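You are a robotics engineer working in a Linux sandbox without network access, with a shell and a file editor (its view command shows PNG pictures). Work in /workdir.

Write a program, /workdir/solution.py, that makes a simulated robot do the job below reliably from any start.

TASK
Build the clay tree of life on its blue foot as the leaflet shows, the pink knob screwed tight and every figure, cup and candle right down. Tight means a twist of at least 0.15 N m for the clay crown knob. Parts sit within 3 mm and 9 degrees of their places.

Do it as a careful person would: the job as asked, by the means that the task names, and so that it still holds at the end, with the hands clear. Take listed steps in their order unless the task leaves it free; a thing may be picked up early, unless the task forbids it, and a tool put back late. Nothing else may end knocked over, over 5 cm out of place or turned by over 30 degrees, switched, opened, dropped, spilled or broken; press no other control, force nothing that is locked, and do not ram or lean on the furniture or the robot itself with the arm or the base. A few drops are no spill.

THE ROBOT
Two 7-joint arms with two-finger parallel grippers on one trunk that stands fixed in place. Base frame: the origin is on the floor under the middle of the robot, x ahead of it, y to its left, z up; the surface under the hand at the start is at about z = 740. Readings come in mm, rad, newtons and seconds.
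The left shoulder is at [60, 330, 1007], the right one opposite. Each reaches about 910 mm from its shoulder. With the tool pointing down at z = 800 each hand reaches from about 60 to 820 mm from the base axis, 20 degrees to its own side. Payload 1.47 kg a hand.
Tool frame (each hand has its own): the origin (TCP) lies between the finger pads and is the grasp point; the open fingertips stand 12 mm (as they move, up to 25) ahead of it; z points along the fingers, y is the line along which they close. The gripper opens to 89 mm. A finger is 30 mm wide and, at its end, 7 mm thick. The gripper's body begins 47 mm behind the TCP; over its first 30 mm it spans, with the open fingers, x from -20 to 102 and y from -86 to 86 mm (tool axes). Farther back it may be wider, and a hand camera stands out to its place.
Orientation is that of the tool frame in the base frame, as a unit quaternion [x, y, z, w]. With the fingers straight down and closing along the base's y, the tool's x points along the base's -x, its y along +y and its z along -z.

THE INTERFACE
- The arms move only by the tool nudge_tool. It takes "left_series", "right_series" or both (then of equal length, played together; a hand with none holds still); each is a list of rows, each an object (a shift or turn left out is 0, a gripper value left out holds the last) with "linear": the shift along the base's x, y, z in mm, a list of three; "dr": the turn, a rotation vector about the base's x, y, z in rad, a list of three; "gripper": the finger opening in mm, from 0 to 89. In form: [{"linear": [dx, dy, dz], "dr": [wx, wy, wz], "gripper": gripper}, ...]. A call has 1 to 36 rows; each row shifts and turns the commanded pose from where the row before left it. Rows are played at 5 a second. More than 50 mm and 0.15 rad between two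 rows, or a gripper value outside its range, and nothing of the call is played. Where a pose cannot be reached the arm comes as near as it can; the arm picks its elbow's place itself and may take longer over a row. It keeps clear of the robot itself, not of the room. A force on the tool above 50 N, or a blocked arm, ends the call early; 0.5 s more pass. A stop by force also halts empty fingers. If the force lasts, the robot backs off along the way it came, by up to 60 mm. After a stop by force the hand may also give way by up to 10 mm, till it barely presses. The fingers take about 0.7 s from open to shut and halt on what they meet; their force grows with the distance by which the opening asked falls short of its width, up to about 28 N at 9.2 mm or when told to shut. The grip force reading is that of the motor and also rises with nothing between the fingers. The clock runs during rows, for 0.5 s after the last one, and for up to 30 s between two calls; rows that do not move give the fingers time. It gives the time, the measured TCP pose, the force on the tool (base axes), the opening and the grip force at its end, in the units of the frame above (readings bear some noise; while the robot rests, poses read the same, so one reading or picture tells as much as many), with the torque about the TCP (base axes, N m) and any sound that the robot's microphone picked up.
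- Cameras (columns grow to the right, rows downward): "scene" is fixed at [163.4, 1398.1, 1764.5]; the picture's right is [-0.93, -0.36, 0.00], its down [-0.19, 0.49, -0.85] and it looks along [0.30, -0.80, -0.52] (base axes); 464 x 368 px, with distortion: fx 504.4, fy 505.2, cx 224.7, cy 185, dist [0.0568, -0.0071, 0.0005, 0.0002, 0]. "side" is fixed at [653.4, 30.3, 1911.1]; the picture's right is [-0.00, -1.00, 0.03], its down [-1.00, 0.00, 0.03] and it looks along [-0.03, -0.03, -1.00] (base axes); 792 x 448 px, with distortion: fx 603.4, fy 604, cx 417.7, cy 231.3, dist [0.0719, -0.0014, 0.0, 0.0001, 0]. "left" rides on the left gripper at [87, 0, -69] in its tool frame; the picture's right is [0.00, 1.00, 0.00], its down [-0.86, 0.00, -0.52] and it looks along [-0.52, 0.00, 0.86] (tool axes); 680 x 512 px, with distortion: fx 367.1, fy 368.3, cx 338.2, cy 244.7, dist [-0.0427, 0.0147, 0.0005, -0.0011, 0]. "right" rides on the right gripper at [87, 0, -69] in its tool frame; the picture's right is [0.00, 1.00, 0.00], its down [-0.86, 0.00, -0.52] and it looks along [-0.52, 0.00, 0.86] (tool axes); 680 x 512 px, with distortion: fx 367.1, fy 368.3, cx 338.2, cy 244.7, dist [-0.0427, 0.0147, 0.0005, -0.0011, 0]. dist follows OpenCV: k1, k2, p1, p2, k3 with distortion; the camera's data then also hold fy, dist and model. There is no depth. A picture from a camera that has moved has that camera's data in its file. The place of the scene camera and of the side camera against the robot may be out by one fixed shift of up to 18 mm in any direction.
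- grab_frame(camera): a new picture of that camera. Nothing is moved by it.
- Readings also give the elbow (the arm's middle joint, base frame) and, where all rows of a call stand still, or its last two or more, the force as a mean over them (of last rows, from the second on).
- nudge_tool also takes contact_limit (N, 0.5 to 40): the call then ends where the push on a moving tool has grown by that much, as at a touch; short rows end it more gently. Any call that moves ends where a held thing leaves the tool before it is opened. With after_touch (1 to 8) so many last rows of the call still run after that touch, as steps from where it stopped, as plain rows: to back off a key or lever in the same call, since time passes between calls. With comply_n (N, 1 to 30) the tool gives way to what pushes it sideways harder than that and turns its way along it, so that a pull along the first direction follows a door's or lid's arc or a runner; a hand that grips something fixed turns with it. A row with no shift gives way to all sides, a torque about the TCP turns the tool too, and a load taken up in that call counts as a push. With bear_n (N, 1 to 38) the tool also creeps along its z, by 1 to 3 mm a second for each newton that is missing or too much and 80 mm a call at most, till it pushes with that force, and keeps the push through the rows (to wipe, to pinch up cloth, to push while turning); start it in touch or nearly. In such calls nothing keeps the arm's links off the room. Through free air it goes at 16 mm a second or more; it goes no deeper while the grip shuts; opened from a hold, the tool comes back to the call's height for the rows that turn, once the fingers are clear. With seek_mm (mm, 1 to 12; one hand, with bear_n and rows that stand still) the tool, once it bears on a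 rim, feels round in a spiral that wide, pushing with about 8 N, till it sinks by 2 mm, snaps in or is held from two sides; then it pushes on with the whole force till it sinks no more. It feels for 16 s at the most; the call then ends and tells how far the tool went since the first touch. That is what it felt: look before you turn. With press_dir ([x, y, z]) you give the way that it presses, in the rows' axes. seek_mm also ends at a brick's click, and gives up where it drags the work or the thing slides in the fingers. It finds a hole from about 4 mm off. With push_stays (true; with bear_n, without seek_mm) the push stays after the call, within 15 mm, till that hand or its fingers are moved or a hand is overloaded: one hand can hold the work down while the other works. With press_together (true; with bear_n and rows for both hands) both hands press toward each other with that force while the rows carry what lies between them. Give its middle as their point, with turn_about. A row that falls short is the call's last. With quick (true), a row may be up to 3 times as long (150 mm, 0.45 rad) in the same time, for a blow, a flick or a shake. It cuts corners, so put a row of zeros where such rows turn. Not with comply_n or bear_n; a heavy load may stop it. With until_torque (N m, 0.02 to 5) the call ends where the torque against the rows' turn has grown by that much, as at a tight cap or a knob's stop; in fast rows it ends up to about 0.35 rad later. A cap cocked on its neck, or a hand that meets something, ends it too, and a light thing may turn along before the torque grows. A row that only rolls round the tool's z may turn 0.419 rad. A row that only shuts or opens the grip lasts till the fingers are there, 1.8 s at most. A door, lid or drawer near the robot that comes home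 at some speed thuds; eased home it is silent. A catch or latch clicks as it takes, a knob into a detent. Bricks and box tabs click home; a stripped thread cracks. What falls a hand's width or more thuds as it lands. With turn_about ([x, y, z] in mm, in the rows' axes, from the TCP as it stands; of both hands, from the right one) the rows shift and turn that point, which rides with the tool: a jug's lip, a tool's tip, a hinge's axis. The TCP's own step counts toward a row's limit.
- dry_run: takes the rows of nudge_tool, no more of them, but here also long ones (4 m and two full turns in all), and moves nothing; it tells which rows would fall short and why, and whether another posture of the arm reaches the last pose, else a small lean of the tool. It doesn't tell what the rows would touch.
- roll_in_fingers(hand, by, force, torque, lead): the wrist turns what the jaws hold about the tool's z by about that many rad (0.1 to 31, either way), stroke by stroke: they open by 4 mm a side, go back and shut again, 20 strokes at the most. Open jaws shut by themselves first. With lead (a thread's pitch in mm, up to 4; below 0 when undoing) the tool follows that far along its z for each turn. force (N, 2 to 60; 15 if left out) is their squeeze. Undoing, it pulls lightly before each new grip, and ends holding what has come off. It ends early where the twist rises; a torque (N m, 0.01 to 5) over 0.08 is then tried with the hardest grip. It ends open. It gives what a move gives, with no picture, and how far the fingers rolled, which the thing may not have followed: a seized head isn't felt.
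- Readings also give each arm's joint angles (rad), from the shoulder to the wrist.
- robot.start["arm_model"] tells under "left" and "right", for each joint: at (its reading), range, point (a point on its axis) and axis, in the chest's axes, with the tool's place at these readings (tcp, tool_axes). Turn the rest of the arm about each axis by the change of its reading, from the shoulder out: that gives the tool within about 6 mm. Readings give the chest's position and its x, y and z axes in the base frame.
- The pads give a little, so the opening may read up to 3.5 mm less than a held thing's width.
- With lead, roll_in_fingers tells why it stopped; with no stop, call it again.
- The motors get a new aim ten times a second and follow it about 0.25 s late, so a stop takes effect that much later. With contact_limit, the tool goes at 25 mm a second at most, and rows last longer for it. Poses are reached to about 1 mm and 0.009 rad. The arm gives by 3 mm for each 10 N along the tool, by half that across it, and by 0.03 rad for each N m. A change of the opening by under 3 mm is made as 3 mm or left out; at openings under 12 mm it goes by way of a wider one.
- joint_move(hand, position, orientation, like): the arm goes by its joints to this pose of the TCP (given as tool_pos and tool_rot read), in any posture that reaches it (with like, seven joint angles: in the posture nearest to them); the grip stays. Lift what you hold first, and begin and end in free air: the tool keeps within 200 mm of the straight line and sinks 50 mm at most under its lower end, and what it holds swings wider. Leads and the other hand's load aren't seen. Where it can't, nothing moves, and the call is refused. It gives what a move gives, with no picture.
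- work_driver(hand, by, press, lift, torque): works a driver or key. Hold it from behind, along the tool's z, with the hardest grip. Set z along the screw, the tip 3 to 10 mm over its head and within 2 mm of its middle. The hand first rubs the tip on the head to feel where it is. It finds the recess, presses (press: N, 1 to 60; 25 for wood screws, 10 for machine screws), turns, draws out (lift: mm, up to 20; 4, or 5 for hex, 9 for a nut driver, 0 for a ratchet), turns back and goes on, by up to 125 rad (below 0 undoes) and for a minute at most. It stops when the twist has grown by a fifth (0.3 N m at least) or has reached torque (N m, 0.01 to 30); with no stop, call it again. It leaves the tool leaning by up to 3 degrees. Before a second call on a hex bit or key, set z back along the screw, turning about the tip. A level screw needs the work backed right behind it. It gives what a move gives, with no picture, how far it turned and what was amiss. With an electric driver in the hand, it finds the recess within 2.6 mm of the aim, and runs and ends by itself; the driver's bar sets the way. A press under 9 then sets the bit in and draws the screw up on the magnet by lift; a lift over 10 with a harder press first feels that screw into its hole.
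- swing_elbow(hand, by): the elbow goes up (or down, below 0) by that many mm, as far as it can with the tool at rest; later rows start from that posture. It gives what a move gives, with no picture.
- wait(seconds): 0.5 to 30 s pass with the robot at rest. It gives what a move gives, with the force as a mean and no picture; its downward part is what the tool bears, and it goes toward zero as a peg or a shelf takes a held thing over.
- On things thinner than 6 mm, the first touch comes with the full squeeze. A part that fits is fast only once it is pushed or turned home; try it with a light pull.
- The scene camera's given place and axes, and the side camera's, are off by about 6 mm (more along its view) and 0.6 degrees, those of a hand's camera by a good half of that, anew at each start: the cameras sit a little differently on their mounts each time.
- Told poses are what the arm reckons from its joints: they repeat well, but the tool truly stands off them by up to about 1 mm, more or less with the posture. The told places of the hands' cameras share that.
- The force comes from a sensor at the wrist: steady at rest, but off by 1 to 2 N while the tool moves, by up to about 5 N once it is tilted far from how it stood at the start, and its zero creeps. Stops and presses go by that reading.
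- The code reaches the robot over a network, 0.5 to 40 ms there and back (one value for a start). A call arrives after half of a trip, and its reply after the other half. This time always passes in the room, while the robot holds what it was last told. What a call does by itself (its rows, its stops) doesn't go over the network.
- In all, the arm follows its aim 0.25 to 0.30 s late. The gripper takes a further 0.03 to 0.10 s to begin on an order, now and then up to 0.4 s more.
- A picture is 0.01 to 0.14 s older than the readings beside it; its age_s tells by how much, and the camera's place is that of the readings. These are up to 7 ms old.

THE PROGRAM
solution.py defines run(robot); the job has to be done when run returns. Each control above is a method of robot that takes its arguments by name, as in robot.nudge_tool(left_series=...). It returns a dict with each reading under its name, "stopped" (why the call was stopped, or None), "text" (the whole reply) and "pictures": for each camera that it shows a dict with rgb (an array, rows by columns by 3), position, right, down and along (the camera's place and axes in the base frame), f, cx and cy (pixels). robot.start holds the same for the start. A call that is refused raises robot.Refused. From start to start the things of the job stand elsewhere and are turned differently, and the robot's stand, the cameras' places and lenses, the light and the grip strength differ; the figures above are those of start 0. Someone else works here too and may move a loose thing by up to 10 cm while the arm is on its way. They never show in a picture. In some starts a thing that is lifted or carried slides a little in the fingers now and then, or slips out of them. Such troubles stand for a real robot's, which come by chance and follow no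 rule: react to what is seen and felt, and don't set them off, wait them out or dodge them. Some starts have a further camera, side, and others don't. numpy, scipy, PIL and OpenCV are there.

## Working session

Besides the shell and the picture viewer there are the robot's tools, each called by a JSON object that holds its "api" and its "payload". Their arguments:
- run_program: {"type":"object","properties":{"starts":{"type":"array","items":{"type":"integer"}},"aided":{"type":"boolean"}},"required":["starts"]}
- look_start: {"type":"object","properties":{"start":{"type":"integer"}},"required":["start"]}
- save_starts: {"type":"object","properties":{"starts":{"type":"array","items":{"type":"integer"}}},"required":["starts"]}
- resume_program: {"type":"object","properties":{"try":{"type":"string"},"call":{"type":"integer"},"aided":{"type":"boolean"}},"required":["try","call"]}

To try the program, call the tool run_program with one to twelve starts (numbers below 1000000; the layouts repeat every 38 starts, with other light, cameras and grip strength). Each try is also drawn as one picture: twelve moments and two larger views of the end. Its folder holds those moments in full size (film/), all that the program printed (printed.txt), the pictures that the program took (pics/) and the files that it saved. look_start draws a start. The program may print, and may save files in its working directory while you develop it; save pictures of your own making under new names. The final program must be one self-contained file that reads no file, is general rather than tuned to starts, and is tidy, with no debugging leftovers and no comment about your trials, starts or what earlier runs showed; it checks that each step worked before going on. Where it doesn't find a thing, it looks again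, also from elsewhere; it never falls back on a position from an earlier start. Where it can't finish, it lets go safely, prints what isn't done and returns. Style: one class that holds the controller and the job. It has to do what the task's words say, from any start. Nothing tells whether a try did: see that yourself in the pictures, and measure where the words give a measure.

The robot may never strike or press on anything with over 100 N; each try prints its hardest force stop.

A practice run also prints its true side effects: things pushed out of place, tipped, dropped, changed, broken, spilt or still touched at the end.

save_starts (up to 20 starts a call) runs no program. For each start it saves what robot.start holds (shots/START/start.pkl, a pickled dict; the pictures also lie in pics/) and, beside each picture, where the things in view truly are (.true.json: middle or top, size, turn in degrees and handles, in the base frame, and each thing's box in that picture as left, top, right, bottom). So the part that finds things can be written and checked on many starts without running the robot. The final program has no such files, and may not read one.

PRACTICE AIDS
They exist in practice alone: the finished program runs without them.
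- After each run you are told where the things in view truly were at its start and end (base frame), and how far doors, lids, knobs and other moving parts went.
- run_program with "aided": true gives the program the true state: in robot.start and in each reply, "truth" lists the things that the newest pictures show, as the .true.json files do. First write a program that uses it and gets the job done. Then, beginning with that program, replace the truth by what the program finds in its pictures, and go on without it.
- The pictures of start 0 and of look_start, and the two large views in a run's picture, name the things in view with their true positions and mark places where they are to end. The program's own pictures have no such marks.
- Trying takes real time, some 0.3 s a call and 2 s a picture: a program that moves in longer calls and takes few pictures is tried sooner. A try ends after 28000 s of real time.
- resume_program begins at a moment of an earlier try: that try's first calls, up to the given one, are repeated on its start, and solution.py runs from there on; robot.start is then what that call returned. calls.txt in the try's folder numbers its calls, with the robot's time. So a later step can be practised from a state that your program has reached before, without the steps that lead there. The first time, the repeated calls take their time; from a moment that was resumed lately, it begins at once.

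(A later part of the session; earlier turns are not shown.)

```bash
cd /workdir; cat src/c_palette.py src/c_shapes.py
```

```text
# ---------------------------------------------------------------- paints
# Each paint is a mix of blobs over log(red / green), log(blue / green) and log(brightness):
# its name, the blob's weight, its middle and the lower triangle of its spread.

COLOURS = ("table", "floor", "rack", "orange", "yellow", "teal", "pink", "red", "purple", "green",
           "blue", "white", "dark")
WOOD = np.array([140.0, 108.0, 72.0])
PALETTE = (
    ("table", 1.22, (0.240, -0.366, 4.745), (0.025, 0.001, 0.035, -0.033, 0.004, 0.100)),
    ("table", 0.53, (0.248, -0.359, 4.609), (0.027, 0.002, 0.039, -0.034, 0.003, 0.145)),
    ("table", 0.26, (0.250, -0.369, 4.308), (0.036, 0.005, 0.051, -0.038, 0.038, 0.193)),
    ("floor", 0.50, (0.517, -0.309, 4.244), (0.044, -0.004, 0.053, -0.038, 0.046, 0.186)),
    ("rack", 0.18, (0.363, -0.514, 4.437), (0.037, -0.030, 0.068, -0.076, 0.056, 0.175)),
    ("rack", 0.82, (0.314, -0.483, 4.869), (0.026, -0.004, 0.036, -0.083, 0.019, 0.131)),
    ("orange", 0.30, (0.768, -0.970, 4.433), (0.058, -0.084, 0.158, -0.164, 0.054, 0.232)),
    ("orange", 0.37, (0.724, -0.745, 4.471), (0.064, -0.110, 0.129, -0.079, -0.060, 0.227)),
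    ("orange", 0.33, (0.747, -0.790, 3.825), (0.097, -0.129, 0.202, -0.044, -0.086, 0.310)),
    ("yellow", 0.24, (0.316, -0.905, 4.749), (0.061, -0.048, 0.122, -0.134, -0.020, 0.174)),
    ("yellow", 0.46, (0.318, -1.235, 4.468), (0.043, -0.085, 0.254, -0.153, -0.136, 0.341)),
    ("yellow", 0.31, (0.394, -1.598, 4.300), (0.057, 0.061, 0.308, -0.191, -0.048, 0.249)),
    ("teal", 0.26, (-0.231, -0.153, 3.736), (0.159, -0.017, 0.100, 0.063, -0.016, 0.423)),
    ("teal", 0.24, (-0.578, -0.020, 4.324), (0.189, -0.017, 0.042, 0.119, 0.053, 0.296)),
    ("teal", 0.50, (-0.287, -0.045, 4.478), (0.071, -0.009, 0.037, 0.017, 0.022, 0.294)),
    ("pink", 0.43, (0.896, 0.297, 4.601), (0.157, 0.094, 0.061, -0.132, 0.096, 0.163)),
    ("pink", 0.33, (0.902, 0.310, 4.119), (0.165, 0.105, 0.059, -0.070, -0.020, 0.265)),
    ("pink", 0.23, (0.870, 0.179, 3.626), (0.177, 0.051, 0.112, -0.030, 0.076, 0.405)),
    ("red", 0.36, (1.119, -0.273, 3.569), (0.153, 0.026, 0.141, 0.093, -0.104, 0.296)),
    ("red", 0.42, (1.226, -0.277, 4.144), (0.097, 0.014, 0.123, -0.048, 0.167, 0.177)),
    ("red", 0.22, (0.826, -0.138, 4.295), (0.285, -0.024, 0.071, -0.163, 0.048, 0.318)),
    ("purple", 0.32, (0.296, 0.308, 4.515), (0.091, 0.143, 0.113, -0.167, 0.063, 0.179)),
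    ("purple", 0.28, (0.360, 0.430, 4.092), (0.111, 0.128, 0.103, -0.076, 0.121, 0.271)),
    ("purple", 0.40, (0.490, 0.658, 3.958), (0.078, 0.069, 0.063, 0.064, 0.021, 0.302)),
    ("green", 0.46, (-0.201, -0.771, 4.447), (0.036, 0.030, 0.078, 0.016, 0.053, 0.181)),
    ("green", 0.06, (-0.194, -0.659, 4.215), (0.136, -0.088, 0.162, -0.071, 0.088, 0.231)),
    ("green", 0.13, (-0.504, -0.693, 4.096), (0.090, 0.027, 0.107, -0.009, -0.072, 0.281)),
    ("green", 0.35, (-0.163, -0.790, 3.792), (0.076, 0.054, 0.153, -0.066, -0.055, 0.354)),
    ("blue", 0.35, (-0.055, 0.367, 4.367), (0.080, -0.108, 0.106, -0.015, -0.160, 0.280)),
    ("blue", 0.55, (-0.160, 0.541, 3.924), (0.098, -0.033, 0.075, 0.034, 0.038, 0.320)),
    ("blue", 0.10, (0.034, 0.161, 2.618), (0.148, 0.069, 0.152, -0.007, 0.053, 0.160)),
    ("white", 0.39, (0.127, -0.170, 4.577), (0.035, -0.006, 0.067, -0.045, 0.107, 0.229)),
    ("white", 0.61, (0.113, -0.165, 5.027), (0.029, -0.004, 0.034, -0.083, 0.043, 0.158)),
    ("dark", 0.26, (0.357, -0.590, 3.356), (0.208, -0.098, 0.186, -0.063, 0.006, 0.236)),
    ("dark", 0.56, (0.191, -0.240, 3.682), (0.083, -0.058, 0.121, 0.058, -0.091, 0.261)),
    ("dark", 0.17, (0.140, -0.156, 4.204), (0.047, -0.019, 0.058, -0.111, 0.058, 0.199)),
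)


# ---------------------------------------------------------------- the parts
# A part's z points up as it sits in the tree; its origin is on the face that it sits on.

PEG = 13.0
RACK_TOP = 22.0
CANDLE_HOLE = 16.0


def barrel_profile(end, belly, height):
    shoulder = end + 0.75 * (belly - end)
    return [(end, 0), (shoulder, height / 4), (belly, height / 2), (shoulder, height * 3 / 4), (end, height)]


def barrel(colour, end, belly, height):
    return solid(colour, lathe(barrel_profile(end, belly, height)))


def bead_shape(colour, end, belly, height):
    """A barrel with a bore, put together from wedges."""
    rings = np.reshape(lathe(barrel_profile(end, belly, height) + [(8.2, 0), (8.2, height)]), (7, 24, 3))
    return [solid(colour, [*rings[:5].take((k, k + 1, k + 2), 1, mode="wrap").reshape(-1, 3),
                           *rings[5:].take((k, k + 2), 1, mode="wrap").reshape(-1, 3)]) for k in range(0, 24, 2)]


def peg():
    return solid("dark", lathe([(2.2, -PEG), (3.4, 2 - PEG), (3.4, 0)], 16))


def socket(bottom, top, at):
    return solid("yellow", lathe([(8.85, bottom), (8.85, top)]), at)


def foot_shape():
    return [solid("blue", lathe([(74.85, 0), (74.85, 14.8), (70, 19.7)], 48)),
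            solid("green", lathe([(33.7, 19.7), (21, 27)], 32)),
            solid("green", lathe([(21, 27), (20, 35.8)], 32)),
            solid("dark", box((-4.95, 4.95), (-4.95, 4.95), (35.8, 143.6))
                  + box((-3.1, 3.1), (-3.1, 3.1), (148.8,))),
            solid("dark", lathe([(2.9, 148.8), (2.9, 160.4), (1.7, 161.9)], 12)),
            *(socket(19.7, 35, shift(x, y)) for x in (-39, 39) for y in (-39, 39))]


def bough_shape(span, top, leafy):
    solids = [barrel("green", 19.2, 22.3, 23.9)]
    for side in (turn(Z, 0), turn(Z, 180)):
        elbow = np.vstack([egg(8.75) + (span - 4.8, 0, 12), egg(8.75) + (span, 0, 17.5)])
        solids += [solid("green", lathe([(8.75, 18), (8.75, span - 4.8)]), side @ shift(z=12) @ turn(Y, 90)),
                   solid("green", elbow, side),
                   solid("green", lathe([(8.65, 17.5), (8.65, top - 17.3)]), side @ shift(span)),
                   socket(top - 17.3, top, side @ shift(span))]
        if leafy:
            leaf = slab([(0, -2), (5.6, 3), (8, 10.8), (0, 25.7), (-8, 10.8), (-5.6, 3)], -2.3, 2.3)
            solids += [socket(20, 37.1, side @ shift(95)),
                       solid("green", leaf, side @ shift(44.6, 0, 20.8) @ turn(Y, -8.4)),
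                       solid("green", leaf, side @ shift(61.2, 0, 20.8) @ turn(Y, 26.5))]
    return solids


def marigold_shape():
    petal = [point for r, z in ((16.2, 9), (17.3, 17.9), (12.7, 21.1))
             for point in ((0, 0, z), (r, 0, z), (0.836 * r, 0.224 * r, z), (0.836 * r, -0.224 * r, z))]
    return [peg(), solid("orange", lathe([(7.1, 0), (8, 6.6)], 16)),
            solid("orange", lathe([(9.7, 6.6), (13.9, 9)], 12)),
            solid("orange", lathe([(6.8, 21), (4.8, 23.7), (1, 24.9)], 12)),
            *(solid("orange", petal, turn(Z, 30 * k)) for k in range(12))]


def bird_shape():
    wing = [(6.3, 16.7), (-0.1, 20.9), (-8.6, 17.2), (-0.4, 12.6)]
    return [peg(), solid("yellow", lathe([(7.45, 0), (5.2, 7.65)], 16)),
            solid("teal", egg((9.4, 10, 14)), shift(0, 0, 16.7) @ turn(Y, 74.3) @ turn(Z, 90)),
            solid("teal", egg(6.55), shift(8.8, 0, 29.2)),
            solid("orange", lathe([(1.95, 15.1), (0.3, 20.6)], 8), shift(z=29.2) @ turn(Y, 90)),
            solid("pink", slab([(-9.4, 22.9), (-14.2, 33.5), (-19.6, 27.5), (-12.6, 18.3)], -3.1, 3.1)),
            solid("yellow", slab(wing, 9.4, 10.5)), solid("yellow", slab(wing, -9.4, -10.5))]


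def sun_shape():
    middle = shift(z=33)
    return [peg(), solid("yellow", lathe([(9, 0), (6.2, 14)], 16)),
            solid("yellow", lathe([(9, -5.5), (18, -4), (18, 4), (9, 5.5)]), middle @ turn(X, 90)),
            *(solid("orange", slab([(-6, 17.5), (6, 17.5), (0, 28.4)], -3.05, 3.05), middle @ turn(Y, 30 * k))
              for k in range(-5, 6))]


def cup_shape():
    return [peg(), solid("blue", lathe([(8, 0), (17.8, 4.7), (17.8, 7.8)])),
            solid("white", lathe([(12.45, 7.8), (12.35, 22.9)]))]


def candle_shape(colour, length):
    return [solid(colour, lathe([(6.85, 0), (6.85, length - 5.5), (2.6, length)]))]


def leaflet_shape():
    return [solid("white", box((0, 2), (-210, 210), (0, 300)), shift(z=5) @ turn(Y, 30)),
            solid("white", box((2, 150), (-210, 210), (0, 4)))]


def finger_reach(width):
    """How far the fingertips stand ahead of the TCP at this opening."""
    return np.sqrt(55 ** 2 - (width / 2 - 9) ** 2) - 30.04


def rounded(half, back, front, radius, near, far):
    arc = np.linspace(0, np.pi / 2, 4)
    return slab([(side * (half - radius + radius * np.cos(a)), z + way * radius * (np.sin(a) - 1))
                 for side in (-1, 1) for z, way in ((back, -1), (front, 1)) for a in arc], near, far)


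FINGER = [solid("dark", rounded(15, -38.3, -1.5, 3.1, 0, 2)),
          solid("dark", rounded(16, -41.3, 0, 3.9, 2, 6.85)),
          solid("dark", rounded(8.1, -50, -9.4, 3.8, 6.85, 13.7)),
          solid("dark", lathe([(6, -13.5), (6, 13.5)], 12), shift(0, 10.8, -46) @ turn(Y, 90))]
KNUCKLE = [solid("dark", box((-15, 15), (3, 22), (-42,)) + box((-15, 15), (-2, 45), (-75,)))]


def finger_places(tool, width):
    return [tool @ turn(Z, side) @ shift(0, width / 2, finger_reach(width)) for side in (0, 180)]


def finger_bodies(tool, width):
    return [(FINGER + KNUCKLE, place) for place in finger_places(tool, width)]


def skin(solids, spacing):
    """Points spread over the outside of the solids."""
    points = []
    for piece in solids:
        for a, b, c in piece.points[ConvexHull(piece.points).simplices]:
            count = int(np.linalg.norm([b - a, c - b, a - c], axis=1).max() / spacing * 1.5) + 1
            u, v = np.triu_indices(count + 1)
            points.append(a + np.outer(u / count, b - a) + np.outer(1 - v / count, c - a))
    points = np.concatenate(points)
    points = points[np.unique(np.round(points / spacing), axis=0, return_index=True)[1]]
    for piece in solids:
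        points = points[(points @ piece.normals.T + piece.offsets).max(1) > -0.5]
    return points


def kind(name, solids, count, key, centre, period=0, tilts=(), stem=0.0):
    """key: the colours that give it away, near centre; period: degrees after which it looks alike;
    tilts: about how it may lie; stem: how deep it stands in a hole."""
    corners = np.concatenate([piece.points for piece in solids])
    size = np.linalg.norm(corners - centre, axis=1).max()
    return Record(name=name, solids=solids, count=count, key=[COLOURS.index(c) for c in key],
                  centre=np.array(centre, float), period=period, tilts=tilts, loose=bool(tilts), stem=stem,
                  corners=corners, size=size, looks={},
                  skin=skin(solids, 2.5 if size < 60 else 4 if size < 200 else 12))


KINDS = {each.name: each for each in (
    kind("foot", foot_shape(), 1, ["blue"], (0, 0, 20), 90),
    kind("rack", [solid("rack", box((-110, 110), (-70, 70), (0, RACK_TOP)))], 2, ["rack"], (0, 0, 22), 180),
    kind("leaflet", leaflet_shape(), 1, ["white"], (40, 0, 70), 360),
    kind("wide bough", bough_shape(145, 49.1, True), 1, ["green"], (0, 0, 22), 180),
    kind("narrow bough", bough_shape(57, 47.3, False), 1, ["green"], (0, 0, 22), 180),
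    kind("short bead", bead_shape("red", 18.3, 21, 21.8), 1, ["red"], (0, 0, 11), 0, (0, 90)),
    kind("tall bead", bead_shape("purple", 18.3, 21, 43.7), 1, ["purple"], (0, 0, 22), 0, (0, 90)),
    kind("knob", [barrel("pink", 15.7, 17.6, 17.9), solid("pink", lathe([(10.8, 17.9), (10.8, 33.3)]))],
         1, ["pink"], (0, 0, 14), 0, (0, 90, 108, 180)),
    kind("marigold", marigold_shape(), 4, ["orange"], (0, 0, 14), 30, (0, 61, 84, 120, 162, 180), PEG),
    kind("bird", bird_shape(), 2, ["teal"], (2, 0, 19), 360, (0, 60, 82, 105, 135, 165), PEG),
    kind("sun", sun_shape(), 1, ["yellow"], (0, 0, 31), 180, (0, 65, 93, 180), PEG),
    kind("cup", cup_shape(), 4, ["blue", "white"], (0, 0, 11), 0, (0, 49, 80, 109, 180), PEG),
    kind("long candle", candle_shape("yellow", 75), 2, ["yellow"], (0, 0, 40), 0, (0, 90), CANDLE_HOLE),
    kind("short candle", candle_shape("red", 55), 2, ["red"], (0, 0, 30), 0, (0, 90), CANDLE_HOLE))}
```

```bash
cd /workdir; cat src/d_vision.py
```

```text
# ---------------------------------------------------------------- pictures

def colour_features(rgb):
    logs = np.log(np.asarray(rgb, np.float32) + 8)
    return np.stack([logs[..., 0] - logs[..., 1], logs[..., 2] - logs[..., 1],
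                     np.log(np.mean(rgb, -1) + 8)], -1)


def colour_table():
    """For each of 64 x 64 x 64 colours, the chance of each paint."""
    grid = np.stack(np.meshgrid(*[np.arange(64) * 4 + 1.5] * 3, indexing="ij"), -1)
    features = colour_features(grid.reshape(-1, 3))
    chances = np.full((len(features), len(COLOURS)), 1e-5, np.float32)
    for name, weight, mean, (a, b, c, d, e, f) in PALETTE:
        spread = np.array([[a, 0, 0], [b, c, 0], [d, e, f]])
        away = ((features - mean) @ np.linalg.inv(spread).T) ** 2
        chances[:, COLOURS.index(name)] += weight / (a * c * f) * (1 + away.sum(1) / 8) ** -5.5
    return chances / chances.sum(1, keepdims=True)


CHANCES = colour_table()


def chances_of(rgb):
    cell = np.clip(rgb, 0, 255).astype(np.int32) >> 2
    return CHANCES[(cell[..., 0] << 12) + (cell[..., 1] << 6) + cell[..., 2]]


def straightened(picture):
    """The picture without lens distortion, and its focal length and centre."""
    f, cx, cy = picture["f"], picture["cx"], picture["cy"]
    lens = np.array([[f, 0, cx], [0, picture.get("fy", f), cy], [0, 0, 1]])
    ideal = np.array([[f, 0, cx], [0, f, cy], [0, 0, 1]])
    maps = cv2.initUndistortRectifyMap(lens, np.array(picture.get("dist", np.zeros(5)), float), None,
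                                       ideal, picture["rgb"].shape[1::-1], cv2.CV_32FC1)
    rgb = cv2.remap(np.float32(picture["rgb"]), *maps, cv2.INTER_CUBIC, borderMode=cv2.BORDER_REPLICATE)
    return np.clip(rgb, 0, 255), f, np.array([cx, cy])


def camera_pose(picture):
    axes = np.column_stack([picture["right"], picture["down"], picture["along"]])
    return pose(picture["position"], Rotation.from_matrix(axes).as_matrix())


def wood_gain(rgb):
    """Factors that bring the table's colour in this picture to the palette's."""
    pixels = rgb[::3, ::3].reshape(-1, 3)
    features = colour_features(pixels)
    centre = colour_features(WOOD)[:2]
    for width in (0.16, 0.08, 0.05):
        wood = (np.abs(features[:, :2] - centre).max(1) < width) & (pixels[:, 1] > 45)
        if wood.sum() < 200:
            return np.ones(3)
        centre = np.median(features[wood, :2], 0)
    return WOOD / np.median(pixels[wood], 0)


def project(view, points):
    local = apply(inverse(view.pose), points)
    return local[..., :2] / np.maximum(local[..., 2:], 1) * view.f + view.centre


def rays(view, pixels):
    local = np.column_stack([(np.reshape(pixels, (-1, 2)) - view.centre) / view.f,
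                             np.ones(np.size(pixels) // 2)])
    return local @ view.pose[:3, :3].T / np.linalg.norm(local, axis=1, keepdims=True)


def at_height(view, pixel, height):
    direction = rays(view, pixel)[0]
    return view.pose[:3, 3] + direction * (height - view.pose[2, 3]) / min(direction[2], -1e-3)


def in_picture(view, pixels, margin=0):
    return ((pixels >= margin) & (pixels <= np.array(view.rgb.shape[1::-1]) - 1 - margin)).all(-1)


def sample(image, pixels):
    pixels = np.float32(pixels)
    return cv2.remap(image, pixels[..., 0], pixels[..., 1], cv2.INTER_LINEAR,
                     borderMode=cv2.BORDER_REPLICATE)


def first_hit(view, bodies, pixels):
    """Depth and colour (-1: nothing) of what the posed bodies show at these pixels."""
    directions = rays(view, pixels)
    depth = np.full(len(directions), np.inf)
    colour = np.full(len(directions), -1)
    for solids, place in bodies:
        reach, index = cast(solids, apply(inverse(place), view.pose[:3, 3]), directions @ place[:3, :3])
        nearer = reach < depth
        depth[nearer] = reach[nearer]
        colour[nearer] = np.array([piece.colour for piece in solids])[index[nearer]]
    return depth, colour


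def outline(view, solids, place, others=(), spacing=2.0):
    """Visible colour edges of a posed body: points, outward image normals, inner colours."""
    points, normals, colours = [], [], []
    for piece in solids:
        corners = apply(place, piece.points)
        if apply(inverse(view.pose), corners)[:, 2].min() < 20:
            continue
        pixels = project(view, corners)
        ring = cv2.convexHull(np.float32(pixels), returnPoints=False).ravel()
        ring = np.append(ring, ring[0])
        sides = np.diff(pixels[ring], axis=0)
        lengths = np.linalg.norm(sides, axis=1) + 1e-9
        ends = np.cumsum(lengths)
        along = np.arange(spacing / 2, ends[-1], max(spacing, ends[-1] / 300))
        side = np.searchsorted(ends, along)
        share = (1 - (ends[side] - along) / lengths[side])[:, None]
        points.append(corners[ring[side]] * (1 - share) + corners[ring[side + 1]] * share)
        normals.append(sides[side, ::-1] * (1, -1) / lengths[side, None])
        colours.append(np.full(len(side), piece.colour))
    if not points:
        return np.zeros((0, 3)), np.zeros((0, 2)), np.zeros(0, int)
    points, normals, colours = map(np.concatenate, (points, normals, colours))
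    pixels = project(view, points)
    probes = np.concatenate([pixels + normals * step for step in (-1.0, 0.7, 2.2)])
    depth, seen = (a.reshape(3, -1) for a in first_hit(view, [(solids, place)], probes))
    own = np.linalg.norm(points - view.pose[:3, 3], axis=1)
    keep = in_picture(view, pixels, 6) & (seen[0] == colours) & (seen[1:] != colours).all(0)
    keep &= depth[1] > own - 1.5
    depth, seen = (a.reshape(3, -1) for a in first_hit(view, others, probes))
    keep &= (depth > own).all(0) & (seen[1:] != colours).all(0)
    return points[keep], normals[keep], colours[keep]


def find_edges(view, points, normals, colours, reach):
    """How far along its normal each outline point's edge lies in the picture, and how clearly."""
    steps = np.arange(-reach - 2, reach + 2.01, 0.5)
    profile = sample(view.rgb, project(view, points)[:, None] + normals[:, None] * steps[:, None])
    inside = np.take_along_axis(chances_of(profile), colours[:, None, None], 2)[..., 0]
    slope = np.linalg.norm(profile[:, 5:-3] - profile[:, 3:-5], axis=2)
    drop = np.clip((inside[:, :-8] + inside[:, 1:-7] - inside[:, 7:-1] - inside[:, 8:]) / 2, 0, 1)
    steps = steps[4:-4]
    peak = np.zeros(slope.shape, bool)
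    peak[:, 1:-1] = (slope[:, 1:-1] >= slope[:, :-2]) & (slope[:, 1:-1] >= slope[:, 2:])
    merit = peak * drop * np.minimum(slope / 12, 1)
    best = np.clip((merit * np.exp(-(steps / reach) ** 2)).argmax(1), 1, len(steps) - 2)
    rows = np.arange(len(best))
    before, top, after = (slope[rows, best + k] for k in (-1, 0, 1))
    fine = np.clip(0.25 * (after - before) / np.maximum(2 * top - before - after, 1e-6), -0.25, 0.25)
    return steps[best] + fine, merit[rows, best]


def edge_terms(view, solids, place, others, reach, centre, spacing=2.0):
    """Edge offsets, their weights and their slopes against a move of the body about centre."""
    points, normals, colours = outline(view, solids, place, others, spacing)
    if not len(points):
        return np.zeros(0), np.zeros(0), np.zeros((0, 6))
    offsets, merit = find_edges(view, points, normals, colours, reach)
    local = apply(inverse(view.pose), points)
    pull = np.column_stack([normals, -(normals * local[:, :2]).sum(1) / local[:, 2]])
    pull = (pull * view.f / local[:, 2:]) @ view.pose[:3, :3].T
    return offsets, merit, np.column_stack([pull, np.cross(points - centre, pull)])
```

```bash
cd /workdir; cat src/e_find.py
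```

```text
# ---------------------------------------------------------------- finding things

def spread_directions(count):
    height = 1 - (2 * np.arange(count) + 1) / count
    around = np.arange(count) * np.pi * (3 - 5 ** 0.5)
    return np.column_stack([np.cos(around), np.sin(around), 0 * height]) * np.sqrt(1 - height ** 2)[:, None] \
        + np.outer(height, Z)


DIRECTIONS = spread_directions(300)


def develop(view, rgb):
    view.rgb = np.float32(rgb)
    cell = np.clip(cv2.GaussianBlur(view.rgb, (0, 0), 0.7), 0, 255).astype(np.int32) >> 2
    view.cell = (cell[..., 0] << 12) + (cell[..., 1] << 6) + cell[..., 2]


def make_view(picture, place, gain, fingers):
    rgb, f, centre = straightened(picture)
    view = Record(f=f, centre=centre, pose=place, fingers=fingers)
    develop(view, rgb * gain)
    view.hidden = silhouette(view, fingers, 3)
    return view


def silhouette(view, bodies, grow=0):
    mask = np.zeros(view.rgb.shape[:2], np.uint8)
    for solids, place in bodies:
        for piece in solids:
            corners = apply(place, piece.points)
            if apply(inverse(view.pose), corners)[:, 2].min() > 5:
                cv2.fillConvexPoly(mask, cv2.convexHull(np.int32(project(view, corners).round())), 1)
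    return cv2.dilate(mask, np.ones((2 * grow + 1, 2 * grow + 1), np.uint8)) > 0


def seen_from(view, frame):
    """The same view, with places counted from another frame."""
    back = inverse(frame)
    return Record(**{**vars(view), "pose": back @ view.pose,
                     "fingers": [(solids, back @ place) for solids, place in view.fingers]})


def pixels_of(view, points):
    """Rows and columns of the points, and whether they are in open view."""
    pixels = project(view, points)
    inside = in_picture(view, pixels)
    columns, rows = np.moveaxis(np.where(inside[..., None], pixels + 0.5, 0).astype(int), -1, 0)
    return rows, columns, inside & ~view.hidden[rows, columns]


def look_of(sort, direction):
    """Evenly spread points on and just round the kind as seen from one of the DIRECTIONS."""
    if direction not in sort.looks:
        frame = pose(sort.centre + DIRECTIONS[direction] * 3000) @ aligning(Z, -DIRECTIONS[direction])
        flat = apply(inverse(frame), sort.corners)[:, :2]
        step = np.sqrt(np.ptp(flat, axis=0).prod() / 400)
        lines = (np.arange(a - 2.5 * step, b + 3 * step, step) for a, b in zip(flat.min(0), flat.max(0)))
        grid = np.stack(np.meshgrid(*lines, [3000.0]), -1).reshape(-1, 3) @ frame[:3, :3].T
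        grid /= np.linalg.norm(grid, axis=1, keepdims=True)
        depth, index = cast(sort.solids, frame[:3, 3], grid)
        hit = np.flatnonzero(index >= 0)
        gap, nearest = cKDTree(3000 * grid[hit]).query(3000 * grid)
        keep = (gap == 0) | (gap > 1.2 * step) & (gap < 2.5 * step)
        source = hit[nearest[keep]]
        sort.looks[direction] = Record(
            points=frame[:3, 3] + grid[keep] * depth[source, None], inside=gap[keep] == 0, area=step ** 2,
            colours=np.array([piece.colour for piece in sort.solids])[index[source]])
    return sort.looks[direction]


def agreement(sort, places, views, ground=-np.inf, others=()):
    """For each pose: the area whose colour is right less the area where it is wrong, and the area seen."""
    places = np.asarray(places)
    gain, area = np.zeros((2, len(places)))
    centres = places[:, :3, :3] @ sort.centre + places[:, :3, 3]
    for view in views:
        toward = np.einsum("nji,nj->ni", places[:, :3, :3], view.pose[:3, 3] - centres)
        nearest = (toward @ DIRECTIONS.T).argmax(1)
        for direction in np.unique(nearest):
            look, group = look_of(sort, direction), nearest == direction
            world = look.points @ places[group, :3, :3].transpose(0, 2, 1) + places[group, None, :3, 3]
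            rows, columns, open_ = pixels_of(view, world)
            open_ &= world[..., 2] > ground - np.where(look.inside, 0.5, 50)
            if others:
                depth = first_hit(view, others, project(view, world))[0].reshape(open_.shape)
                open_ &= depth > np.linalg.norm(world - view.pose[:3, 3], axis=2) - np.where(look.inside, 1.5, 6)
            chance = CHANCES[view.cell[rows, columns], look.colours]
            gain[group] += look.area * (np.where(look.inside, 2 * chance - 1, -1.5 * chance) * open_).sum(1)
            area[group] += look.area * (open_ & look.inside).sum(1)
    return gain / len(views), area / len(views)


def climb(sort, places, views, ground, moves, scales):
    """Moves each pose for as long as that makes it agree better with the views."""
    places = np.array(places)
    rows = np.arange(len(places))
    for scale in scales:
        steps = [np.zeros(6)] + [way * scale * np.array(move, float) for move in moves for way in (-1, 1)]
        centres = places[:, :3, :3] @ sort.centre + places[:, :3, 3]
        frames = [turn(Z, heading(place[:3, 0]))[:3, :3] for place in places]
        tries = np.array([[moved(place, np.r_[frame @ step[:3], step[3:]], centre) for step in steps]
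                          for place, centre, frame in zip(places, centres, frames)])
        gain = agreement(sort, tries.reshape(-1, 4, 4), views, ground)[0].reshape(len(places), -1)
        places, best = tries[rows, gain.argmax(1)], gain.max(1)
    return places[np.argsort(-best)]


def fit(sort, place, views, freedom, others=(), reaches=(5, 3, 2, 2), ground=None):
    """Lays the outline on the pictures' edges; freedom holds the pose's spread in mm and degrees."""
    start, centre = place, apply(place, sort.centre)
    firmness = 1 / np.r_[freedom[:3], np.radians(freedom[3:])] ** 2
    for reach in reaches:
        middle = apply(place, sort.centre)
        terms = [edge_terms(view, sort.solids, place, [*view.fingers, *others], reach, middle) for view in views]
        offsets, merit, slopes = (np.concatenate(column) for column in zip(*terms))
        drift = np.r_[middle - centre, rotation_between(start, place)]
        prior, pull = np.diag(firmness), -firmness * drift
        if ground is not None:
            corners = apply(place, sort.corners)
            lowest = corners[corners[:, 2].argmin()]
            row = np.r_[Z, np.cross(lowest - middle, Z)]
            prior, pull = prior + np.outer(row, row), pull + row * (ground - lowest[2])
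        step = np.zeros(6)
        for width in (reach, reach / 2, reach / 3):
            weights = 0.5 * merit / (1 + ((offsets - slopes @ step) / width) ** 2) ** 2
            normal = slopes.T @ (slopes * weights[:, None]) + prior
            step = np.linalg.solve(normal, slopes.T @ (weights * offsets) + pull)
        place = moved(place, step, middle)
    matched = (merit > 0.2) & (np.abs(offsets - slopes @ step) < 1.2)
    gain, area = (value[0] for value in agreement(sort, [place], views, others=others))
    return Record(kind=sort, pose=place, edges=matched.sum() / max(len(matched), 20), gain=gain,
                  colour=gain / max(area, 1), area=area)


def best_views(views, point, count):
    """The nearest views that have the point in open sight."""
    around = point + np.array([(0, 0, 0), (12, 0, 0), (-12, 0, 0), (0, 12, 0), (0, -12, 0)])
    views = [view for view in views if pixels_of(view, around)[2].all()]
    return sorted(views, key=lambda view: np.linalg.norm(view.pose[:3, 3] - point))[:count]


def claims(view, things):
    """For each pixel, one bit for each paint that known things account for there."""
    bits = np.zeros(view.rgb.shape[:2], np.int32)
    for thing in things:
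        for colour in {piece.colour for piece in thing.kind.solids}:
            pieces = [piece for piece in thing.kind.solids if piece.colour == colour]
            bits[silhouette(view, [(pieces, thing.pose)], 2)] |= -1 if thing.kind.name == "leaflet" else 1 << colour
    return bits


def colour_maps(views, grid, heights, known=()):
    """How well the views agree on each paint at the points of a level grid, at each height."""
    total = np.zeros((len(heights), *grid.shape[:2], len(COLOURS)), np.float32)
    count = np.full((*total.shape[:3], 1), 0.2, np.float32)
    for view in views:
        bits = claims(view, known)
        for level, height in enumerate(heights):
            rows, columns, open_ = pixels_of(view, np.dstack([grid, np.full(grid.shape[:2], height)]))
            rows, columns = rows[open_], columns[open_]
            free = ~bits[rows, columns, None] >> np.arange(len(COLOURS)) & 1
            total[level, open_] += CHANCES[view.cell[rows, columns]] * free
            count[level, open_] += 1
    return total / count


def level_grid(low, high):
    return np.stack(np.meshgrid(*(np.arange(a, b, 4.0) for a, b in zip(low, high)), indexing="ij"), -1)


def table_outline(views, height):
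    """The corners of the largest stretch of wood in front of the robot."""
    grid = level_grid((100, -900), (1300, 900))
    wood = colour_maps(views, grid, [height])[0][..., [COLOURS.index("table"), COLOURS.index("rack")]].sum(-1) > 0.6
    _, labels, sizes, _ = cv2.connectedComponentsWithStats(cv2.erode(np.uint8(wood), np.ones((3, 3))))
    top = np.float32(grid[labels == 1 + sizes[1:, cv2.CC_STAT_AREA].argmax()])
    return cv2.boxPoints(cv2.minAreaRect(top))


def backdrop(table):
    """Points on what stands along the table's far edge, and on the shelf above it."""
    far = table.corners[:, 0].max()
    section = [(far - 80, z) for z in range(0, 600, 20)] + [(x, 590) for x in np.arange(far - 170, far - 80, 20)]
    return np.array([(x, y, table.height + z) for x, z in section for y in range(-800, 801, 20)])


def inset(corners, point):
    """How far the point lies inside the outline."""
    return cv2.pointPolygonTest(corners, (float(point[0]), float(point[1])), True)


def spots(sort, grid, maps, table):
    """Places on the table where the kind's key colour gathers."""
    blur = 1.5 if sort.size < 60 else 3 if "bough" in sort.name else 10
    strength = np.max([cv2.GaussianBlur(level, (0, 0), blur) - cv2.GaussianBlur(level, (0, 0), 4 * blur)
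                       for level in maps[..., sort.key].sum(-1)], 0)
    reach = int(4 * blur) | 1
    peaks = (strength >= cv2.dilate(strength, np.ones((reach, reach)))) & (strength > 0.1)
    found = grid[peaks][np.argsort(-strength[peaks])]
    return [spot for spot in found if inset(table.corners, spot) > 5][:4 * sort.count + 8]


def attitudes(sort, tilt):
    """Ways in which the kind may stand or lie at this tilt."""
    period = max(sort.period, 1)
    if tilt % 180 == 0:
        return [turn(X, tilt) @ turn(Z, yaw) for yaw in range(0, period, 10)]
    return [turn(Z, yaw) @ turn(Y, tilt) @ turn(Z, roll) for roll in range(0, period, 45) for yaw in range(0, 360, 20)]


def sight_line(sort, view, point):
    """The direction in which the view has the kind's key colour, close to the point."""
    pixel = project(view, point)
    radius = min(sort.size, 60) * view.f / np.linalg.norm(point - view.pose[:3, 3])
    offsets = np.stack(np.meshgrid(*[np.linspace(-radius, radius, 25)] * 2), -1).reshape(-1, 2)
    offsets = offsets[np.linalg.norm(offsets, axis=1) <= radius]
    for _ in range(3):
        near = np.clip(pixel + offsets, 0, np.array(view.cell.shape[::-1]) - 1).astype(int)
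        weights = CHANCES[view.cell[near[:, 1], near[:, 0]]][:, sort.key].sum(1) + 1e-6
        pixel = pixel + weights @ offsets / weights.sum()
    return rays(view, pixel)[0]


def resting(sort, attitude, origin, direction, ground):
    """The pose in which the kind rests on the ground with its centre on a line."""
    centre = apply(attitude, sort.centre)
    height = ground + centre[2] - (sort.corners @ attitude[2, :3]).min()
    return pose(origin + direction * (height - origin[2]) / direction[2] - centre) @ attitude


def locate(sort, spot, views, table, others):
    """The best reading of the views as a thing of this kind at about this spot, or None."""
    middle = np.r_[spot[:2], table.height + 22]
    views = best_views(views, middle, 4)
    if not views:
        return None
    on_rack = sort.size < 60 and any((np.abs(apply(inverse(other.pose), middle)[:2]) < (108, 68)).all()
                                     for other in others if other.kind.name == "rack")
    ground = table.height + RACK_TOP * on_rack
    line = (views[0].pose[:3, 3], sight_line(sort, views[0], middle)) if sort.loose else (middle, Z)
    rests = [(tilt, ground) for tilt in sort.tilts or [0]] + [(0, ground - sort.stem)] * bool(on_rack and sort.stem)
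    groups = [np.array([resting(sort, attitude, *line, level) for attitude in attitudes(sort, tilt)])
              for tilt, level in rests]
    places = np.concatenate([group[np.argsort(-agreement(sort, group, views, ground)[0])[:6]] for group in groups])
    stride = np.clip(sort.size / 12, 2.5, 12)
    moves = [(stride, 0, 0, 0, 0, 0), (0, stride, 0, 0, 0, 0), (0, 0, 0, 0, 0, stride / sort.size)]
    scales = (3, 2, 2, 1, 1, 0.5, 0.5) if sort.loose else (6, 4, 4, 2, 2, 2, 1, 1, 1, 0.5)
    places = climb(sort, places, views, ground, moves, scales)
    gain, area = agreement(sort, places, views, ground)
    if gain[0] <= 0.15 * area[0]:
        return None
    starts, found, bodies = [], [], bodies_of(others)
    for place in places[gain > 0.75 * gain[0]]:
        if len(starts) < 4 and all(difference(sort, place, other) > 25 for other in starts):
            starts.append(place)
            if abs(place[2, 2]) > 0.999:
                found.append(fit(sort, place, views, (8, 8, 0.05, 0.02, 0.02, 15), bodies, (8, 5, 3, 2, 2)))
            else:
                found.append(fit(sort, place, views, (6, 6, 6, 20, 20, 20), bodies, (5, 4, 3, 2, 2), ground))
    return max(found, key=merit_of)


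def remeasure(thing, views, table, others):
    """The best reading of the views as this thing at about its known pose, or None."""
    sort, bodies = thing.kind, bodies_of(others)
    standing = abs(thing.pose[2, 2]) > 0.999 and thing.pose[2, 3] < table.height + RACK_TOP + 3
    freedom = (4, 4, 0.3, 0.05, 0.05, 10) if standing else (4, 4, 2, 12, 12, 12)
    readings = [fit(sort, thing.pose, views, freedom, bodies, (9, 6, 4, 3, 2)),
                locate(sort, centre_of(thing), views, table, others)]
    readings = [each for each in readings if each and each.edges > 0.4 and each.colour > 0.1
                and not any(overlap(each, other) for other in others)]
    return max(readings, key=merit_of, default=None)


def absent(thing, views, others):
    """Whether the views have the thing's place in open sight, and show something else there."""
    gain, area = (value[0] for value in agreement(thing.kind, [thing.pose], views, others=others))
    return area > 0.25 * thing.kind.size ** 2 and gain < -0.25 * area


def shifted(thing, view, others):
    """Whether the view shows the thing away from its known pose."""
    found = fit(thing.kind, thing.pose, [view], (3, 3, 0.1, 0.1, 0.1, 5), others, (9, 6, 4, 2))
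    return found.area > 60 and (found.edges < 0.25 or np.linalg.norm(centre_of(found) - centre_of(thing)) > 3)


def fit_in(frame, sort, place, views, freedom, reaches):
    """A fit whose freedom is given in the axes of a frame."""
    found = fit(sort, inverse(frame) @ place, [seen_from(view, frame) for view in views], freedom, reaches=reaches)
    found.pose = frame @ found.pose
    return found


def fit_held(sort, place, views, tool, lean):
    """The pose of a part in the fingers: about as expected, unless it has clearly slid along the pads.

    Only a second view tells much of its distance from the camera."""
    lens, middle = views[0].pose[:3, 3], apply(place, sort.centre)
    steady = fit_in(pose(lens) @ aligning(Z, middle - lens), sort, place, views,
                    (3, 3, 0.1 if len(views) == 1 else 3, lean, lean, 2 * lean), (14, 10, 6, 4, 3, 2))
    if steady.edges > 0.75 and steady.colour > 0.5:
        return steady
    pivot = apply(tool, (0, 0, 12)) if sort.size > 60 else middle
    places = np.array([moved(place, np.r_[tool[:3, :3] @ (x, 0, z), np.radians(degrees) * tool[:3, 1]], pivot)
                       for x in range(-20, 21, 4) for z in range(-8, 25, 4) for degrees in range(-40, 41, 10)])
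    starts = places[np.argsort(-agreement(sort, places, views)[0])[:40:8]]
    slid = max((fit_in(tool, sort, start, views, (4, 0.5, 4, lean, 10, lean), (9, 6, 4, 3, 2, 2)) for start in starts),
               key=merit_of)
    return slid if slid.edges > steady.edges + 0.1 and slid.colour > steady.colour - 0.05 else steady


def in_sight(lens, points, blockers):
    """Whether nothing stands between the lens and the points."""
    spans = np.linalg.norm(np.subtract(points, lens), axis=1)
    directions = np.subtract(points, lens) / spans[:, None]
    return all((cast(solids, apply(inverse(place), lens), directions @ place[:3, :3])[0] > spans - 3).all()
               for solids, place in blockers)


def difference(sort, a, b):
    """Degrees by which two poses of the kind look turned."""
    lean = angle(a[:3, 2], b[:3, 2])
    if not sort.period:
        return lean
    righted = aligning(b[:3, 2], a[:3, 2]) @ b
    return max(lean, abs(wrap(heading(a[:3, :3].T @ righted[:3, 0]), sort.period)))


def merit_of(thing):
    return thing.gain * (0.3 + thing.edges) * (1.08 if thing.pose[2, 2] > 0.999 else 1)


def centre_of(thing):
    return apply(thing.pose, thing.kind.centre)


def bodies_of(things):
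    return [(thing.kind.solids, thing.pose) for thing in things]


def overlap(a, b):
    """Whether two readings claim the same room."""
    small, large = sorted((a, b), key=lambda thing: thing.kind.size)
    if np.linalg.norm(centre_of(a) - centre_of(b)) > small.kind.size + large.kind.size:
        return False
    points = apply(inverse(large.pose) @ small.pose, small.kind.skin)
    inside = np.any([(points @ piece.normals.T + piece.offsets).max(1) < 1.5 for piece in large.kind.solids], 0)
    return inside.mean() > (0.45 if large.kind.name == "rack" and small.kind.loose else 0.2)


def detect(views, table, wanted, known=()):
    """Up to the wanted number of things of each kind, apart from those that are known."""
    grid = level_grid(table.corners.min(0) - 20, table.corners.max(0) + 20)
    things = list(known)
    for names in (["foot", "rack", "leaflet"], ["wide bough"], ["narrow bough"],
                  [name for name, sort in KINDS.items() if sort.loose]):
        sorts = [KINDS[name] for name in names if wanted.get(name)]
        if not sorts:
            continue
        maps = colour_maps(views, grid, table.height + np.array([10, 22, 34, 46]), things)
        readings = [locate(sort, spot, views, table, things)
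                    for sort in sorts for spot in spots(sort, grid, maps, table)]
        for thing in sorted(filter(None, readings), key=merit_of, reverse=True):
            room = wanted[thing.kind.name] - sum(other.kind is thing.kind for other in things[len(known):])
            clear = thing.edges > (0.42 if thing.kind.loose else 0.2)
            if room and clear and not any(overlap(thing, other) for other in things):
                things.append(thing)
    return things[len(known):]


def calibrate(shots, things, reaches):
    """The move of a hand camera, in its own axes, that lays its fingers and the upright things on its pictures.

    Returns that move and how far the table lies above where the things were taken to stand."""
    spread = np.r_[4, 4, 4, np.radians([0.5] * 3), 2, np.tile([3, 3, 0.05], len(things))]
    values = np.zeros(len(spread))
    for reach in reaches:
        mount, rows = moved(np.eye(4), values[:6], np.zeros(3)), []
        places = [moved(thing.pose, np.r_[x, y, values[6], 0, 0, yaw], thing.pose[:3, 3])
                  for thing, (x, y, yaw) in zip(things, values[7:].reshape(-1, 3))]
        bodies = [(thing.kind.solids, place) for thing, place in zip(things, places)]
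        for shot in shots:
            view = Record(**{**vars(shot), "pose": shot.pose @ mount})
            targets = [(FINGER, place, [(KNUCKLE, place)], None) for _, place in view.fingers]
            targets += [(*body, view.fingers + bodies[:k] + bodies[k + 1:], 7 + 3 * k) for k, body in enumerate(bodies)]
            for solids, place, others, column in targets:
                offsets, merit, slopes = edge_terms(view, solids, place, others, reach, place[:3, 3], 4.0)
                row = np.zeros((len(offsets), len(spread)))
                about_lens = slopes[:, 3:] + np.cross(place[:3, 3] - view.pose[:3, 3], slopes[:, :3])
                row[:, :3], row[:, 3:6] = -slopes[:, :3] @ view.pose[:3, :3], -about_lens @ view.pose[:3, :3]
                if column:
                    row[:, [column, column + 1, 6, column + 2]] = slopes[:, [0, 1, 2, 5]]
                rows.append((offsets, merit * (1 if column else 0.2), row))
        offsets, merit, slopes = (np.concatenate(column) for column in zip(*rows))
        step = np.zeros(len(spread))
        for width in (reach, reach / 2, reach / 3):
            weights = merit / (1 + ((offsets - slopes @ step) / width) ** 2) ** 2
            step = np.linalg.solve(slopes.T @ (slopes * weights[:, None]) + np.diag(spread ** -2),
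                                   slopes.T @ (weights * offsets) - values / spread ** 2)
        values += step
    return moved(np.eye(4), values[:6], np.zeros(3)), values[6]
```

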